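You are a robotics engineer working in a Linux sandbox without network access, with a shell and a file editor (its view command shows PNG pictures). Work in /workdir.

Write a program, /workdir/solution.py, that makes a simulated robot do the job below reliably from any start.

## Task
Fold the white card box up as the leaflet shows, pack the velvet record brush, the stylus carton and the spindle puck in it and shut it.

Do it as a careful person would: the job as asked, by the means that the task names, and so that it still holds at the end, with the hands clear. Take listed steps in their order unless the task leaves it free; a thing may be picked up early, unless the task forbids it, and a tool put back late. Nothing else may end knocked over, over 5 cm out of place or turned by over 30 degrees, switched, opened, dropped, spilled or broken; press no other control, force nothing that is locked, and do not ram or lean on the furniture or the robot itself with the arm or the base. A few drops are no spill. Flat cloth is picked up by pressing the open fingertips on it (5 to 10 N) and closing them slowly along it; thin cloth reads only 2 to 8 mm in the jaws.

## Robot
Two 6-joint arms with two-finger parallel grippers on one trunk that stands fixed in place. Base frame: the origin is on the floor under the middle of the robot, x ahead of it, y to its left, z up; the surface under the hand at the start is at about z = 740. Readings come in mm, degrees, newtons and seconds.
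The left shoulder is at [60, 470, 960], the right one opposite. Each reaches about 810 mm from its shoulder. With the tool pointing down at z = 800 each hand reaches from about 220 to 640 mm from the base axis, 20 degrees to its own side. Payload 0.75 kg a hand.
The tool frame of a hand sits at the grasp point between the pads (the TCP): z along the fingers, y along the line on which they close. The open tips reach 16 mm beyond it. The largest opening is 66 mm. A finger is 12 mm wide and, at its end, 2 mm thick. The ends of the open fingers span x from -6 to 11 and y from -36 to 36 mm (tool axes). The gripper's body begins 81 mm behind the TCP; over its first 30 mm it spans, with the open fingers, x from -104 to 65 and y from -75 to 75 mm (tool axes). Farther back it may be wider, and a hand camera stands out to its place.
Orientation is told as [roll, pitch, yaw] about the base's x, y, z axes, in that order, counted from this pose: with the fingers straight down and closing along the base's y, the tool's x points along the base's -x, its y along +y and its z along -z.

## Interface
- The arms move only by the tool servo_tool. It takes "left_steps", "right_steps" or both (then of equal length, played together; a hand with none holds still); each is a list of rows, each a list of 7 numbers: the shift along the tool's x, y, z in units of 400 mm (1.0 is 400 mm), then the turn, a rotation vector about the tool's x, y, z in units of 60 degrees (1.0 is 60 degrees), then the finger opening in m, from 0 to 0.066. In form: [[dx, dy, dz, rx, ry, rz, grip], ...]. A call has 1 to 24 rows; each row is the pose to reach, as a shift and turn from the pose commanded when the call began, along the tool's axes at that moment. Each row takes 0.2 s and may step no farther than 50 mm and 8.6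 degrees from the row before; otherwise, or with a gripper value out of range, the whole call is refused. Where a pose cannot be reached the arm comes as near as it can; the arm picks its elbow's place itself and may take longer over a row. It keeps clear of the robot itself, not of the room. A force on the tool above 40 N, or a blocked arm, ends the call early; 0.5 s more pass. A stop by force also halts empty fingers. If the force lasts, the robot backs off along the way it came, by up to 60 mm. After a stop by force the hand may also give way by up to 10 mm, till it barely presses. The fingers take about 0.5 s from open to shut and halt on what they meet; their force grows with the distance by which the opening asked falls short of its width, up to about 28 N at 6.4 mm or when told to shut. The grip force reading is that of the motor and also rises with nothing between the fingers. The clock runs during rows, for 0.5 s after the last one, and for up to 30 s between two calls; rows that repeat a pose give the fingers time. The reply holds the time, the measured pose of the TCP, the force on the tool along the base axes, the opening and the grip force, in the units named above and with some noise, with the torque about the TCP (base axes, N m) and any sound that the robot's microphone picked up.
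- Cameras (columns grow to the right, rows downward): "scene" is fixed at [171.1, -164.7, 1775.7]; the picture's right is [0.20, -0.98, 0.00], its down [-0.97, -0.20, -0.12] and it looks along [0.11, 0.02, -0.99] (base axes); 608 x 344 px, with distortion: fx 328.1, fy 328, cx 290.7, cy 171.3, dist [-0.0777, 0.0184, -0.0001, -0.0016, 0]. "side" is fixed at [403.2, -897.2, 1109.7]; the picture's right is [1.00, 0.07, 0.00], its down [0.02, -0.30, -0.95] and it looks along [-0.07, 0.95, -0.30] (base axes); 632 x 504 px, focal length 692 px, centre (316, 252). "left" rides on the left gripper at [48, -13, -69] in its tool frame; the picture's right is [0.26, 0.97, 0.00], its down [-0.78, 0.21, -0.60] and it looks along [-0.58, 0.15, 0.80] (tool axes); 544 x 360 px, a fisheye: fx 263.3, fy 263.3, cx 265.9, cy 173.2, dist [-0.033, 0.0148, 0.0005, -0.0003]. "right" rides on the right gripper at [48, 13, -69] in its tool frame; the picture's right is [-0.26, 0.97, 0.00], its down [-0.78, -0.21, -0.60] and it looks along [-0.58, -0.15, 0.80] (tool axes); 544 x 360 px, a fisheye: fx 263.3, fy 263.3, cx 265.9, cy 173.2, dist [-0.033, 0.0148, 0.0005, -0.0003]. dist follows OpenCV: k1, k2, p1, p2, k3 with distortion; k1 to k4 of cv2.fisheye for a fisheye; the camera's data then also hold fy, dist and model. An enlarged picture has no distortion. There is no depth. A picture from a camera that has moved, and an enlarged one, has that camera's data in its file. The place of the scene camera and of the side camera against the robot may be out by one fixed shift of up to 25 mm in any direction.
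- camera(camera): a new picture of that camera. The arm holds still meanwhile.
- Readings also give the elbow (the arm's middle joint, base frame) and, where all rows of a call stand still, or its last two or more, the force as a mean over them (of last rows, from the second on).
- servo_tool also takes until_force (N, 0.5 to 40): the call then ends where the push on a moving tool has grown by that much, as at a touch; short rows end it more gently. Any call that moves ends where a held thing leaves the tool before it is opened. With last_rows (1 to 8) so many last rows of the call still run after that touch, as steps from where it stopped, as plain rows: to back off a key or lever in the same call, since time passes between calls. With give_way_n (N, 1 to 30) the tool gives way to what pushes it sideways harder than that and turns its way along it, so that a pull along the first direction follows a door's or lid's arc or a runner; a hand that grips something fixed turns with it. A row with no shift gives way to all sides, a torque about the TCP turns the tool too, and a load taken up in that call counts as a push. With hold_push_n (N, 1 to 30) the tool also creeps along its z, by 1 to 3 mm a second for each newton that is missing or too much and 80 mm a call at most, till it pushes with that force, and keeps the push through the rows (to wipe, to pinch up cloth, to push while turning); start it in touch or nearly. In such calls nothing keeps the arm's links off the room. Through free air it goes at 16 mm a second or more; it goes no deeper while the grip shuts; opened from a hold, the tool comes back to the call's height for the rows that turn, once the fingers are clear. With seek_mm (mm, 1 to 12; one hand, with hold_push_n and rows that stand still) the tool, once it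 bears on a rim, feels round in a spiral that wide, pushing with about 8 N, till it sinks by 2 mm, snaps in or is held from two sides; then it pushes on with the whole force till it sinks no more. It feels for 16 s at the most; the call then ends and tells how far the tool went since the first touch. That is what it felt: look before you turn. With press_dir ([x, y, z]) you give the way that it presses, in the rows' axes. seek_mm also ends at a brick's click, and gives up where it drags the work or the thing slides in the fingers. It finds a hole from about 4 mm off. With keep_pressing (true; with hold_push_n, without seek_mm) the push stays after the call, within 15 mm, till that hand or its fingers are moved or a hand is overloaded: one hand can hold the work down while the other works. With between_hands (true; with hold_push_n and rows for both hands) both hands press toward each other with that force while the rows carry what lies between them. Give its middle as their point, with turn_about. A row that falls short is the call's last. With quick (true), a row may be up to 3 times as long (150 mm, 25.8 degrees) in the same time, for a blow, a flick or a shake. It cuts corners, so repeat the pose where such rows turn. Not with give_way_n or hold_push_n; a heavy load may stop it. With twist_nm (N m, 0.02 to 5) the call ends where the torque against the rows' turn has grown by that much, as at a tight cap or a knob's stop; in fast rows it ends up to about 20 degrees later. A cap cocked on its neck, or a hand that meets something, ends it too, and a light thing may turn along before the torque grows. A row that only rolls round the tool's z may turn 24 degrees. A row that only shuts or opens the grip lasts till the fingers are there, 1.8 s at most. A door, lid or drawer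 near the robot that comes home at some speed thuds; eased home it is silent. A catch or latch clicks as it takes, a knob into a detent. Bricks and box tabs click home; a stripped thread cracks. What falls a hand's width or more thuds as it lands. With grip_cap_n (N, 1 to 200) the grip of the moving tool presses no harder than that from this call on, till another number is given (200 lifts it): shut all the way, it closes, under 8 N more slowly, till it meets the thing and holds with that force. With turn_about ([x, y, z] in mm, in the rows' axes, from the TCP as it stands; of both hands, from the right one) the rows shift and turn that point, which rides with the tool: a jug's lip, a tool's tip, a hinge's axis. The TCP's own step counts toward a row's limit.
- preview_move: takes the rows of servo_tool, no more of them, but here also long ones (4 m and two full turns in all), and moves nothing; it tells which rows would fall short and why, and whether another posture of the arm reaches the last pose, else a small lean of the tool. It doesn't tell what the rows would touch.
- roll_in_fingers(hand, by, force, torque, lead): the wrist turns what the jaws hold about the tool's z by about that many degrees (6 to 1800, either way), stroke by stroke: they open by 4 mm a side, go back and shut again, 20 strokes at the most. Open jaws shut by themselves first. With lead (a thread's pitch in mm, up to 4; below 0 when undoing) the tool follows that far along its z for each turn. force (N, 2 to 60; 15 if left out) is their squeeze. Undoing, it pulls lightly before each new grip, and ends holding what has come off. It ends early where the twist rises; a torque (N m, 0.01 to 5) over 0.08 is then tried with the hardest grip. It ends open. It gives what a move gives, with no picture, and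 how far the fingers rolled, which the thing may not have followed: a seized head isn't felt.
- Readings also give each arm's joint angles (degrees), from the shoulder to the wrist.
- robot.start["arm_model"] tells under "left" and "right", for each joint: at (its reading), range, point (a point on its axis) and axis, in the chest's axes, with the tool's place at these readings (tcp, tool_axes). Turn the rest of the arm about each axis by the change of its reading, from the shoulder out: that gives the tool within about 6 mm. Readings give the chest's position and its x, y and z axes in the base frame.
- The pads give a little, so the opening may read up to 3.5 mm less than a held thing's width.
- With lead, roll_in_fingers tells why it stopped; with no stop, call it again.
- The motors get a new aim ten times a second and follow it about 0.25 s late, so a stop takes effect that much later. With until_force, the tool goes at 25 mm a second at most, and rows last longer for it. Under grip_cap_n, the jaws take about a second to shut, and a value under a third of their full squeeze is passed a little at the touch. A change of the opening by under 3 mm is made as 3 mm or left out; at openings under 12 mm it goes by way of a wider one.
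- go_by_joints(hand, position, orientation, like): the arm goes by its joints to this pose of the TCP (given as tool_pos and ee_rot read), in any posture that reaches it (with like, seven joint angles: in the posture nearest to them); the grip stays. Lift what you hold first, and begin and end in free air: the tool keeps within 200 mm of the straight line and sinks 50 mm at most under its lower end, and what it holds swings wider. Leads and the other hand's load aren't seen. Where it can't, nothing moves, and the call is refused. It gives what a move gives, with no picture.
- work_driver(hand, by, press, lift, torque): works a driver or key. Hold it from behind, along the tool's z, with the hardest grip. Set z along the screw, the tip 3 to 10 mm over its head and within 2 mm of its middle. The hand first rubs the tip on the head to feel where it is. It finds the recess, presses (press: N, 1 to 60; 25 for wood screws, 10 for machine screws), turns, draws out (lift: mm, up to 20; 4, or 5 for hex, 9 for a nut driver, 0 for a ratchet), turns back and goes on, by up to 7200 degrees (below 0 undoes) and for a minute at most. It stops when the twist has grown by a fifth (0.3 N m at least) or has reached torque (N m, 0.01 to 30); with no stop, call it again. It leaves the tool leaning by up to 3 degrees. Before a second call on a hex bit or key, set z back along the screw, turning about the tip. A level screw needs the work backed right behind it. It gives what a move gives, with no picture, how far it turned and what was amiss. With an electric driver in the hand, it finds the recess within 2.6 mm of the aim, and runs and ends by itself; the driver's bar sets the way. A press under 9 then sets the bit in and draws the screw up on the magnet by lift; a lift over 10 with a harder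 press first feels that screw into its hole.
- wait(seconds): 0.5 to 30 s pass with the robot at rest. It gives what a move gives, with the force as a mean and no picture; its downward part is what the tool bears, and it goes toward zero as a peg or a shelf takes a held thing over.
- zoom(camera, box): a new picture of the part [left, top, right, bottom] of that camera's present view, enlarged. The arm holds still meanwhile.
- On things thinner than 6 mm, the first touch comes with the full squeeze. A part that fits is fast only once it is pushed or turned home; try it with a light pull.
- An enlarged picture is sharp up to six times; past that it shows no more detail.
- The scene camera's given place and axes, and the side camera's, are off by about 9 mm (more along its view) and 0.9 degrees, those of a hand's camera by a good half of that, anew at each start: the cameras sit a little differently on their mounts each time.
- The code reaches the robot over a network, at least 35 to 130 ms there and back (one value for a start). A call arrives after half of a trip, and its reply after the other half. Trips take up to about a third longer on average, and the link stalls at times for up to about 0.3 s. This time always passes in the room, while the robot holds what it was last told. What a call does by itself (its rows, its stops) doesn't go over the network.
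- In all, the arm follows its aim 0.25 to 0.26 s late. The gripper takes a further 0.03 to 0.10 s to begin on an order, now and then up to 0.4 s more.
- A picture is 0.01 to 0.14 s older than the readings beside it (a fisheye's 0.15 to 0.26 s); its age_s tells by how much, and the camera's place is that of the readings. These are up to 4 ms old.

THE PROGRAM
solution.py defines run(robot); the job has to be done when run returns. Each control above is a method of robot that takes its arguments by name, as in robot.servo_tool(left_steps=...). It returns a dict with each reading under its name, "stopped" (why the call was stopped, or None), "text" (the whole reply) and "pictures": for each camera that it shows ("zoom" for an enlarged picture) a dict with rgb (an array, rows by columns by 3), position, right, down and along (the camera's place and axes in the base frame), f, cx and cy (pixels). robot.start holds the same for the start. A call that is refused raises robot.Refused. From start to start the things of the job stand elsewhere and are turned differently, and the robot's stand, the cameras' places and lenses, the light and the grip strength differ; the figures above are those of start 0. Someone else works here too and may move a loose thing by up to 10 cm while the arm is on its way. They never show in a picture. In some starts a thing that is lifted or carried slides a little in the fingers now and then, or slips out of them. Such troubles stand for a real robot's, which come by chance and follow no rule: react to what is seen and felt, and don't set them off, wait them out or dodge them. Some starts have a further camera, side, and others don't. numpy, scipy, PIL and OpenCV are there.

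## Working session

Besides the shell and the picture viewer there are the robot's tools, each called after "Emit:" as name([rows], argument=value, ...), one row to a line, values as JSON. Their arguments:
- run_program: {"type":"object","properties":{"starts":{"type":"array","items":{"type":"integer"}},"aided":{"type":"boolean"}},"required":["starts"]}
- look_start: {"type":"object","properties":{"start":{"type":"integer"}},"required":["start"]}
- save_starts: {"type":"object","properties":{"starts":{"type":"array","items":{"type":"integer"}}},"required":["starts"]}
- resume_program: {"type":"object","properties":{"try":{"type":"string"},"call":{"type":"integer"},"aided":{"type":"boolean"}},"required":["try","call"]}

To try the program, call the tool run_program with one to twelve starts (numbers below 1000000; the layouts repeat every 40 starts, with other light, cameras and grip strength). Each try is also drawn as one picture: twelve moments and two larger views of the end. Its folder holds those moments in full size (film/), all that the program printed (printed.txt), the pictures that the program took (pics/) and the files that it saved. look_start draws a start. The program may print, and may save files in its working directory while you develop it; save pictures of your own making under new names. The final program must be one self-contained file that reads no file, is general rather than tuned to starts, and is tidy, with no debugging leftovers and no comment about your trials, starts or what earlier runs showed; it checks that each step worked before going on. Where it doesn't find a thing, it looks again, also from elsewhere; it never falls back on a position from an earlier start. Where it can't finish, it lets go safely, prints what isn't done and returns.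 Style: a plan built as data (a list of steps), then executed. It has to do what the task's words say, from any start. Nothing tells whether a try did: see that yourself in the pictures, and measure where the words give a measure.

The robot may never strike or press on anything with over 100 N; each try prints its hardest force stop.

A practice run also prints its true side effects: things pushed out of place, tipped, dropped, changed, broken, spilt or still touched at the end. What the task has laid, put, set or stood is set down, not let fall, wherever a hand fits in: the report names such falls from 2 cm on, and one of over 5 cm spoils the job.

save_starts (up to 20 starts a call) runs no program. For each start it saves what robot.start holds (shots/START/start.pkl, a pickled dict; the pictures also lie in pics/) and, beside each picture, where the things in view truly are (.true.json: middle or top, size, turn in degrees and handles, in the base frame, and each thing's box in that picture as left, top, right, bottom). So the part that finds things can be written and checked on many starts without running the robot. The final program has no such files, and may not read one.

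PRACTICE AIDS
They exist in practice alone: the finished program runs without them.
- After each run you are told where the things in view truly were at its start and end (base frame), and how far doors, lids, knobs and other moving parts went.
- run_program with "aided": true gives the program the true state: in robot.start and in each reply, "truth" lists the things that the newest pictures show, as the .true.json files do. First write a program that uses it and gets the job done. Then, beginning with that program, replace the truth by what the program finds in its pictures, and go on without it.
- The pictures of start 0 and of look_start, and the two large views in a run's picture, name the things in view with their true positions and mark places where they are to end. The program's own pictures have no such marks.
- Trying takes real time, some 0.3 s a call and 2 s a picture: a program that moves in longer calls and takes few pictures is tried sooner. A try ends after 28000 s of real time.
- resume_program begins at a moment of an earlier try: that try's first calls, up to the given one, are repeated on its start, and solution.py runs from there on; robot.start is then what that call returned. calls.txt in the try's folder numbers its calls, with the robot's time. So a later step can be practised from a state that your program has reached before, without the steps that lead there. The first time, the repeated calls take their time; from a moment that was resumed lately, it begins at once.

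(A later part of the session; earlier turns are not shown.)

View /workdir/pics/a.png

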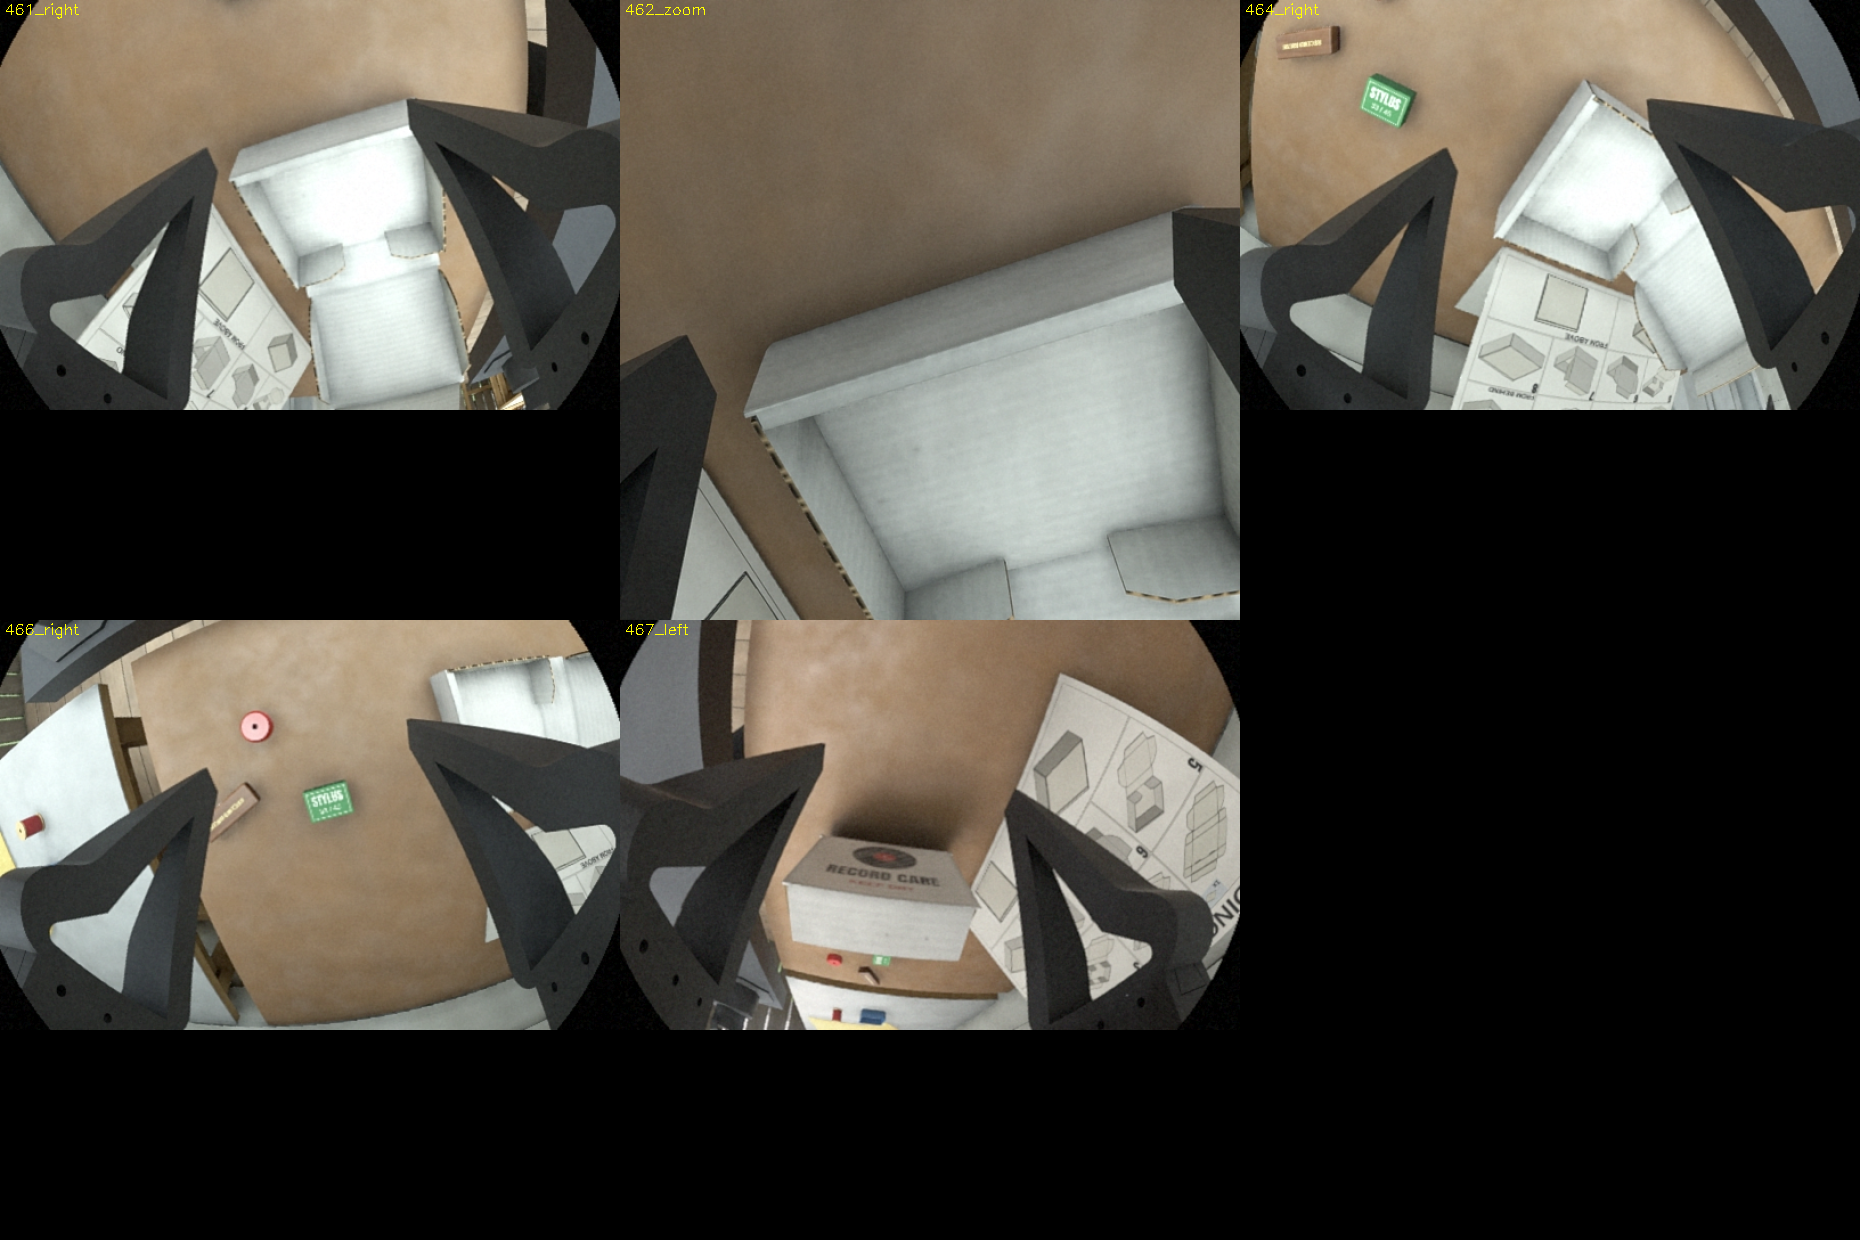

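```bash
cd /workdir; ls; ls src dev; cat mk.sh lg.sh; wc -l src/* dev/*.py
```

```text
__pycache__
dev
lg.sh
mk.sh
pics
runs
shots
solution.py
src
start0
dev:
an1.py
an2.py
an3.py
an4.py
an5.py
an7.py
an8.py
an9.py
base.py
bot.py
bot2.py
dbg.py
e1.py
e10.py
e11.py
e12.py
e13.py
e14.py
e15.py
e16.py
e2.py
e3.py
e4.py
e5.py
e6.py
e7.py
e8.py
e9.py
flat.py
kin.py
lay.py
mont.py
rect.py
sk.py

src:
a_head.py
b_arm.py
c_box.py
#!/bin/bash
# usage: [CP=runs/NNN*/cp_x.pkl] mk.sh e11  -> dev build
cd /workdir; cat src/*.py dev/dbg.py $(for n in "$@"; do echo dev/$n.py; done) > solution.py
if [ -n "$CP" ]; then f=$(ls $CP | tail -1); echo "STATE='$(base64 -w0 $f)'" >> solution.py; python3 -c "import pickle;print('$f call',pickle.load(open('$f','rb'))['n'])"; else echo "STATE=None" >> solution.py; fi
python3 -m py_compile solution.py
#!/bin/bash
cd /workdir; cat $(ls -d runs/* | tail -${1:-1} | head -1)/log.txt
   83 src/a_head.py
  320 src/b_arm.py
   76 src/c_box.py
   16 dev/an1.py
   10 dev/an2.py
   35 dev/an3.py
   12 dev/an4.py
   16 dev/an5.py
   15 dev/an7.py
   26 dev/an8.py
   16 dev/an9.py
   75 dev/base.py
  118 dev/bot.py
   36 dev/bot2.py
   98 dev/dbg.py
   19 dev/e1.py
   25 dev/e10.py
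   23 dev/e11.py
   17 dev/e12.py
   10 dev/e13.py
    7 dev/e14.py
   21 dev/e15.py
   18 dev/e16.py
   21 dev/e2.py
   19 dev/e3.py
   13 dev/e4.py
   28 dev/e5.py
   21 dev/e6.py
   17 dev/e7.py
   28 dev/e8.py
   25 dev/e9.py
   42 dev/flat.py
   28 dev/kin.py
   15 dev/lay.py
   28 dev/mont.py
   18 dev/rect.py
  393 dev/sk.py
 1788 total
```

```bash
cd /workdir; cat src/a_head.py src/b_arm.py src/c_box.py
```

```text
"""Folds the white card box, packs the brush, the carton and the puck into it and shuts it.

Lengths are in mm, angles in degrees and forces in newtons. The box frame has its origin on the table
under the middle of the box's floor, x toward the right side wall and y toward the lid.
"""
from dataclasses import dataclass, replace

import cv2
import numpy as np
from scipy.spatial.transform import Rotation

HANDS = ("left", "right")
TABLE = 740.0
X, Y, Z = np.eye(3)


class Trouble(Exception):
    """A step that could not be done."""


# ---------------------------------------------------------------- geometry

def unit(v):
    v = np.asarray(v, float)
    return v / np.linalg.norm(v)


def cosd(a):
    return np.cos(np.radians(a))


def sind(a):
    return np.sin(np.radians(a))


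def wrap(a, period=360.0):
    return (a + period / 2) % period - period / 2


def Rx(a):
    c, s = cosd(a), sind(a)
    return np.array([[1, 0, 0], [0, c, -s], [0, s, c]])


def Ry(a):
    c, s = cosd(a), sind(a)
    return np.array([[c, 0, s], [0, 1, 0], [-s, 0, c]])


def Rz(a):
    c, s = cosd(a), sind(a)
    return np.array([[c, -s, 0], [s, c, 0], [0, 0, 1]])


def turn(vector):
    """Rotation matrix of a rotation vector in degrees."""
    return cv2.Rodrigues(np.radians(np.asarray(vector, float)))[0]


def turn_of(R):
    """Rotation vector, in degrees, of a rotation matrix."""
    return np.degrees(Rotation.from_matrix(R).as_rotvec())


@dataclass
class Frame:
    origin: np.ndarray
    axes: np.ndarray

    def __call__(self, *point):
        """Base coordinates of a point, or of an array of points, given in this frame."""
        return np.asarray(point[0] if len(point) == 1 else point, float) @ self.axes.T + self.origin

    def local(self, point):
        return (np.asarray(point, float) - self.origin) @ self.axes

    def child(self, origin, axes):
        return Frame(self(origin), self.axes @ axes)


def on_table(x, y, yaw):
    return Frame(np.array([x, y, TABLE]), Rz(yaw))


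# ---------------------------------------------------------------- the arms

SHOULDER = {"left": np.array([60.0, 470, 960]), "right": np.array([60.0, -470, 960])}
JOINT_SIGN = {"left": np.array([-1.0, 1, 1, -1, 1, -1]), "right": np.ones(6)}
UPPER_ARM, FOREARM, WRIST, ELBOW_BEND = 305.9, 300.0, 199.7, 11.2
JOINT_RANGE = np.array([[-175, 175], [-104, 70], [2, 178], [-175, 175], [-105, 126], [-175, 175.0]])
STIFFNESS = np.array([2.6, 4, 6, 2.7, 2.4, 2])      # N m per degree
DOWN = np.diag([-1.0, 1, -1])                       # the tool at roll, pitch and yaw zero
FLANGE = Ry(90)
TIP = np.array([3.5, 0, 17])                        # middle of the fingers' ends, tool frame
TIP_HALF_WIDTH = 5.0
WIDE = 66.0


def chain(hand, q):
    """Tool position, tool axes, and a point and the axis of each joint."""
    q = np.asarray(q, float) * JOINT_SIGN[hand]
    shoulder = SHOULDER[hand]
    upper = Rz(q[0]) @ Ry(q[1] + ELBOW_BEND)
    elbow = shoulder + upper[:, 2] * UPPER_ARM
    fore = upper @ Ry(q[2] - ELBOW_BEND - 90)
    wrist = elbow + fore[:, 0] * FOREARM
    rolled = fore @ Rx(q[3])
    bent = rolled @ Ry(q[4])
    R = bent @ Rx(q[5]) @ FLANGE
    points = np.array([shoulder, shoulder, elbow, wrist, wrist, wrist])
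    axes = np.array([Z, upper[:, 1], upper[:, 1], fore[:, 0], rolled[:, 1], bent[:, 0]])
    return wrist + R[:, 2] * WRIST, R, points, axes * JOINT_SIGN[hand][:, None]


def forward(hand, q):
    return Frame(*chain(hand, q)[:2])


def inverse(hand, position, R, flipped=False):
    """Joint angles, elbow up, that bring the tool to this pose, or None."""
    w = position - R[:, 2] * WRIST - SHOULDER[hand]
    d = np.linalg.norm(w)
    if not 60 < d < UPPER_ARM + FOREARM - 1:
        return None
    waist = np.degrees(np.arctan2(w[1], w[0]))
    lean = np.degrees(np.arctan2(np.hypot(w[0], w[1]), w[2])
                      - np.arccos((UPPER_ARM ** 2 + d * d - FOREARM ** 2) / (2 * UPPER_ARM * d)))
    bend = 180 - np.degrees(np.arccos((UPPER_ARM ** 2 + FOREARM ** 2 - d * d) / (2 * UPPER_ARM * FOREARM)))
    M = (Rz(waist) @ Ry(lean + bend - 90)).T @ R @ FLANGE.T
    s = -1 if flipped else 1
    wrist = np.degrees([np.arctan2(s * M[1, 0], -s * M[2, 0]), s * np.arccos(np.clip(M[0, 0], -1, 1)),
                        np.arctan2(s * M[0, 1], s * M[0, 2])])
    return np.r_[waist, lean - ELBOW_BEND, bend + ELBOW_BEND, wrist] * JOINT_SIGN[hand]


def joint_torques(hand, q, point, force):
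    """Torques (N m) with which the joints exert a force at a point."""
    _, _, points, axes = chain(hand, q)
    return np.cross(axes, point - points) @ force / 1000


def own_weight(hand, q):
    """Torques (N m) that the arm's weight puts on its joints."""
    _, R, points, axes = chain(hand, q)
    shoulder, elbow, wrist = points[1:4]
    torques = np.zeros(6)
    for at, mass, joints in (((shoulder + elbow) / 2, 0.8, 2), ((elbow + wrist) / 2, 0.7, 3),
                             (wrist + R[:, 2] * 80, 0.9, 6)):
        torques[:joints] -= 9.81e-3 * mass * np.cross(axes, at - points)[:joints, 2]
    return torques


class Slack:
    """How far each soft joint trails its command, by friction and by sag; learnt from free moves."""

    def __init__(self):
        self.terms = np.array([[0.16, 0, 0, 0], [0.55, 0.095, -0.19, 0], [0.25, 0.08, -0.13, 0],
                               [0.2, 0.1, -0.3, 0], [0.26, 0.1, -0.35, 0], [0.18, 0, 0, 0]])
        spread = np.array([[0.04, 0, 0, 0.03], [0.1, 0.015, 0.02, 0.1], [0.07, 0.015, 0.08, 0.15],
                           [0.03, 0.05, 0.1, 0.03], [0.04, 0.05, 0.1, 0.04], [0.03, 0, 0, 0.02]])
        self.doubt = [np.diag(row ** 2) for row in spread]

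    @staticmethod
    def causes(way, weight, load):
        return np.c_[way, way * abs(load), weight, np.ones(6)]

    def __call__(self, way, weight, load):
        return (self.terms * self.causes(way, weight, load)).sum(1)

    def learn(self, joints, way, weight, trail):
        causes = self.causes(way, weight, weight)
        for j in joints:
            gain = self.doubt[j] @ causes[j] / (causes[j] @ self.doubt[j] @ causes[j] + 0.2 ** 2)
            self.terms[j] += gain * np.clip(trail[j] - self.terms[j] @ causes[j], -0.8, 0.8)
            self.doubt[j] -= np.outer(gain, causes[j] @ self.doubt[j])


@dataclass
class Aim:
    """Where a hand is to be.

    point is where the end of one finger (finger: +1 or -1 along the tool's y) or the middle between
    them (0) is to lie, corner which of its corners (+1 or -1 along the tool's x; 0: its middle).
    span is the distance between the fingers, grip the opening asked for, push the force to exert.
    """
    point: np.ndarray
    axes: np.ndarray
    span: float = 0.0
    finger: float = 0.0
    corner: float = 0.0
    grip: float = None
    push: tuple = (0.0, 0.0, 0.0)

    @property
    def offset(self):
        return TIP + [self.corner * TIP_HALF_WIDTH, self.finger * self.span / 2, 0]

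    @property
    def tool(self):
        return Frame(self.point - self.axes @ self.offset, self.axes)

    @property
    def opening(self):
        return self.span if self.grip is None else self.grip

    def moved(self, shift, **changes):
        return replace(self, point=self.point + shift, **changes)

    def seen_as(self, other):
        """The same pose, told by the point of the hand that the other aim uses."""
        same = replace(self, finger=other.finger, corner=other.corner)
        return replace(same, point=self.tool(same.offset))

    def toward(self, other, t):
        start = self.seen_as(other)

        def mix(a, b):
            return np.asarray(a) * (1 - t) + np.asarray(b) * t

        return replace(other, point=mix(start.point, other.point), span=mix(self.span, other.span),
                       axes=self.axes @ turn(turn_of(self.axes.T @ other.axes) * t),
                       grip=mix(self.opening, other.opening), push=mix(self.push, other.push))


class Arm:
    """One arm: its readings, its calibration and what it was last told."""

    def __init__(self, hand, reply):
        self.hand = hand
        self.offsets = np.zeros(6)      # true joint angles less the readings
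        self.mount = np.zeros(6)        # shift and turn of the hand's camera from its nominal place
        self.slack = Slack()
        self.bias = np.zeros(6)         # what the slack misses at this place
        self.way = np.zeros(6)          # the way each joint last moved
        self.read(reply)
        self.rebase(self.opening)

    def read(self, reply):
        hand = self.hand
        coarse = np.array(reply[hand + "_joint angles"], float)[[0, 1, 3, 4, 5, 6]]
        R = Rotation.from_euler("xyz", reply[hand + "_ee_rot"], degrees=True).as_matrix() @ DOWN
        fine = inverse(hand, np.array(reply[hand + "_tool_pos"], float), R, coarse[4] < 0)
        self.q = coarse if fine is None or abs(fine - coarse).max() > 2 else fine
        self.force = np.array(reply[hand + "_wrist_force"], float)
        self.opening = reply[hand + "_opening"]
        self.squeeze = reply[hand + "_finger_force"]

    def rebase(self, grip):
        """Take the measured pose as the commanded one."""
        self.sent, self.goal, self.lead = self.q.copy(), self.q.copy(), np.zeros(6)
        self.aim = replace(self.now(), grip=grip)

    @property
    def tool(self):
        return forward(self.hand, self.q + self.offsets)

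    def now(self, like=None):
        """The measured pose as an aim."""
        aim = Aim(self.tool(TIP), self.tool.axes, self.opening)
        return aim if like is None else aim.seen_as(like)

    def solve(self, aim):
        """Joint readings at which the hand is at the aim, or None."""
        q = inverse(self.hand, aim.tool.origin, aim.axes)
        if q is None:
            return None
        q = q - self.offsets
        return q if ((q > JOINT_RANGE[:, 0] + 4) & (q < JOINT_RANGE[:, 1] - 4)).all() else None

    def command(self, q, aim):
        """Joint angles to ask for so that the soft joints come to rest at q and exert the aim's push."""
        effort = joint_torques(self.hand, q + self.offsets, aim.point, np.asarray(aim.push))
        lead, weight = effort / STIFFNESS, own_weight(self.hand, q)
        self.way = np.clip(self.way + (q + lead - self.goal - self.lead) / 0.12, -1, 1)
        self.goal, self.lead, self.aim = q, lead, aim
        return q + lead + self.slack(self.way, weight, weight - effort) - self.bias

    def adopt(self):
        """Take the place where the hand has come to rest as its aim, and leave the command as it is."""
        self.aim = replace(self.now(self.aim), span=self.aim.span, grip=self.aim.grip, push=self.aim.push)
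        self.bias += self.q - self.goal
        self.goal = self.q.copy()

    def line(self, aims, step, swing):
        """Straight stretches through the aims, as (joint angles, aim) for each row."""
        path, last = [], self.aim
        for aim in aims:
            n = max(np.linalg.norm(aim.point - last.seen_as(aim).point) / step,
                    np.linalg.norm(turn_of(last.axes.T @ aim.axes)) / swing,
                    np.linalg.norm(np.subtract(aim.push, last.push)) / 6, abs(aim.span - last.span) / 14, 1)
            n = int(np.ceil(n - 1e-6))
            path += [last.toward(aim, i / n) for i in range(1, n)] + [aim]
            last = aim
        path = [(self.solve(aim), aim) for aim in path]
        if any(q is None for q, _ in path):
            raise Trouble(f"the {self.hand} hand does not reach {aims[-1].point.round()}")
        return path

    def sweep(self, aims):
        """Like line(), but straight in the joints' angles."""
        path, last = [], self.goal
        for aim in aims:
            q = self.solve(aim)
            if q is None:
                raise Trouble(f"the {self.hand} hand does not reach {aim.point.round()}")
            n = int(np.ceil(max(abs(q - last) @ [1 / 3, 1 / 3, 1 / 5, 1 / 9, 1 / 9, 1 / 9] / 1.5, 1)))
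            path += [(last + (q - last) * i / n, aim) for i in range(1, n + 1)]
            last = q
        return path

    def rows(self, path):
        """Commanded joint angles and openings for a path, in steps that a row may take."""
        out, last = [], self.sent
        for q, aim in path:
            q = self.command(q, aim)
            a, b = forward(self.hand, last), forward(self.hand, q)
            n = int(max(np.linalg.norm(b.origin - a.origin) / 42,
                        np.linalg.norm(turn_of(a.axes.T @ b.axes)) / 7.5)) + 1
            out += [(last + (q - last) * i / n, aim.opening) for i in range(1, n + 1)]
            last = q
        return out


class Arms:
    """Moves the two arms along aims."""

    def __init__(self, robot):
        self.robot = robot
        self.reply = robot.start
        self.arm = {hand: Arm(hand, robot.start) for hand in HANDS}
        self.sounds = []

    def __getitem__(self, hand):
        return self.arm[hand]

    def take(self, reply):
        self.reply = reply
        for arm in self.arm.values():
            arm.read(reply)

    def anchor(self, hand):
        """Command an absolute pose close by, from which the relative rows can be reckoned."""
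        arm = self.arm[hand]
        tool = forward(hand, arm.q)
        position = tool.origin + 4 * Z
        angles = Rotation.from_matrix(tool.axes @ DOWN).as_euler("xyz", degrees=True)
        self.take(self.robot.go_by_joints(hand=hand, position=position.tolist(), orientation=angles.tolist()))
        arm.rebase(arm.aim.opening)
        arm.sent = inverse(hand, position, tool.axes, arm.q[4] < 0)

    def play(self, paths, **options):
        """Run the hands' paths together. Returns whether they ran to their ends."""
        rows = {hand: self.arm[hand].rows(path) for hand, path in paths.items()}
        count = max(map(len, rows.values()))
        for first in range(0, count, 24):
            steps = {}
            for hand, own in rows.items():
                arm = self.arm[hand]
                start, steps[hand + "_steps"] = forward(hand, arm.sent), []
                for i in range(first, min(first + 24, count)):
                    arm.sent, opening = own[min(i, len(own) - 1)]
                    tool = forward(hand, arm.sent)
                    row = np.r_[start.local(tool.origin) / 400, turn_of(start.axes.T @ tool.axes) / 60,
                                np.clip(opening, 0, WIDE) / 1000]
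                    steps[hand + "_steps"].append(row.tolist())
            self.take(self.robot.servo_tool(**steps, **options))
            if self.reply["stopped"]:
                for hand in rows:
                    self.arm[hand].rebase(self.arm[hand].aim.opening)
                return False
        return True

    def move(self, hand, *aims, step=25.0, swing=6.0, rest=1, **options):
        path = self.arm[hand].line(aims, step, swing)
        return self.play({hand: path + path[-1:] * rest}, **options)

    def stay(self, hand, rows=2, **options):
        arm = self.arm[hand]
        return self.play({hand: [(arm.goal, arm.aim)] * rows}, **options)

    def swing_to(self, hand, *aims):
        """A long move through free air."""
        arm = self.arm[hand]
        arm.bias[:] = 0
        path = arm.sweep(aims)
        before = path[-2][0] if len(path) > 1 else arm.goal
        if not self.play({hand: path + path[-1:] * 2}):
            return False
        arm.slack.learn(np.flatnonzero(abs(arm.goal - before) > 0.12), arm.way, own_weight(hand, arm.q), arm.sent - arm.q)
        return True

    def settle(self, hand, within=1.0, tries=3):
        """Nudge the joints until the hand rests at its aim."""
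        arm = self.arm[hand]
        for _ in range(tries):
            if np.linalg.norm(arm.tool(TIP) - arm.aim.tool(TIP)) < within:
                return
            error = arm.goal - arm.q
            off = abs(error) > [0.06, 0.06, 0.08, 0.15, 0.15, 0.3]
            arm.bias -= np.where(off, error, 0) * np.where(np.sign(error) != np.sign(arm.way), 0.7, 0.9)
            arm.way = np.where(off, np.sign(error), arm.way)
            self.stay(hand)



# ---------------------------------------------------------------- the box

CARD = 3.0


@dataclass
class Panel:
    """A panel of the flat blank: its parent, the middle of its crease, the way it points from there."""
    parent: str
    crease: tuple
    heading: float
    outline: list

    @property
    def flat(self):
        """Frame of the crease on the flat blank: x across the panel, y along the crease, z to the inside."""
        return Frame(np.array([*self.crease, CARD / 2]), Rz(self.heading))

    @property
    def corners(self):
        return self.flat.local([(x, y, CARD / 2) for x, y in self.outline])

    @property
    def length(self):
        return self.corners[:, 0].max()


def mirrored(outline, sx=-1, sy=1):
    return [(sx * x, sy * y) for x, y in outline][::sx * sy]


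def both_halves(outline):
    return outline + mirrored(outline)


SIDE = [(86.6, -79.1), (140, -79.1), (140, 79.1), (86.6, 79.1)]
EAR = [(89.8, 78.2), (137.8, 78.2), (137.8, 119), (127.7, 138.6), (89.8, 138.6)]
WING = [(82, 141.5), (92, 143.5), (101, 150), (109, 159), (118, 173.5), (127.3, 191), (127.3, 264.3), (82, 281.4)]
PANELS = {
    "floor": Panel(None, (0, 0), 0, both_halves([(86.6, -81.6), (86.6, 81.6)])),
    "right side": Panel("floor", (86.6, 0), 0, SIDE),
    "left side": Panel("floor", (-86.6, 0), 180, mirrored(SIDE)),
    "right back ear": Panel("right side", (113.8, 78.2), 90, EAR),
    "left back ear": Panel("left side", (-113.8, 78.2), 90, mirrored(EAR)),
    "right front ear": Panel("right side", (113.8, -78.2), -90, mirrored(EAR, 1, -1)),
    "left front ear": Panel("left side", (-113.8, -78.2), -90, mirrored(EAR, -1, -1)),
    "front wall": Panel("floor", (0, -81.6), -90, both_halves([(88, -134.8), (88, -81.6)])),
    "wall top": Panel("front wall", (0, -134.8), -90, both_halves([(84.2, -141.4), (84.2, -134.8)])),
    "inner wall": Panel("wall top", (0, -141.4), -90, both_halves([(81.2, -193.4), (84, -141.4)])),
    "back wall": Panel("floor", (0, 81.6), 90, both_halves([(87, 81.6), (87, 134.6)])),
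    "lid": Panel("back wall", (0, 134.6), 90, both_halves([(82.3, 134.6), (82.3, 288.8)])),
    "right wing": Panel("lid", (82, 228), 0, WING),
    "left wing": Panel("lid", (-82, 228), 180, mirrored(WING)),
    "flap": Panel("lid", (0, 288.8), 90, both_halves([(77.3, 288.8), (65.8, 333.4)])),
}


class Box:
    """Where the box stands and how far each crease is folded."""

    def __init__(self, frame):
        self.frame = frame
        self.angle = {name: 0.0 for name, panel in PANELS.items() if panel.parent}

    def crease(self, name):
        """Frame of a panel's crease, with x where the panel would lie if it were not folded."""
        panel = PANELS[name]
        if not panel.parent:
            return self.frame.child(panel.flat.origin, panel.flat.axes)
        parent = PANELS[panel.parent].flat
        return self.panel(panel.parent).child(parent.local(panel.flat.origin), parent.axes.T @ panel.flat.axes)

    def panel(self, name):
        return self.crease(name).child(np.zeros(3), Ry(-self.angle.get(name, 0)))
```

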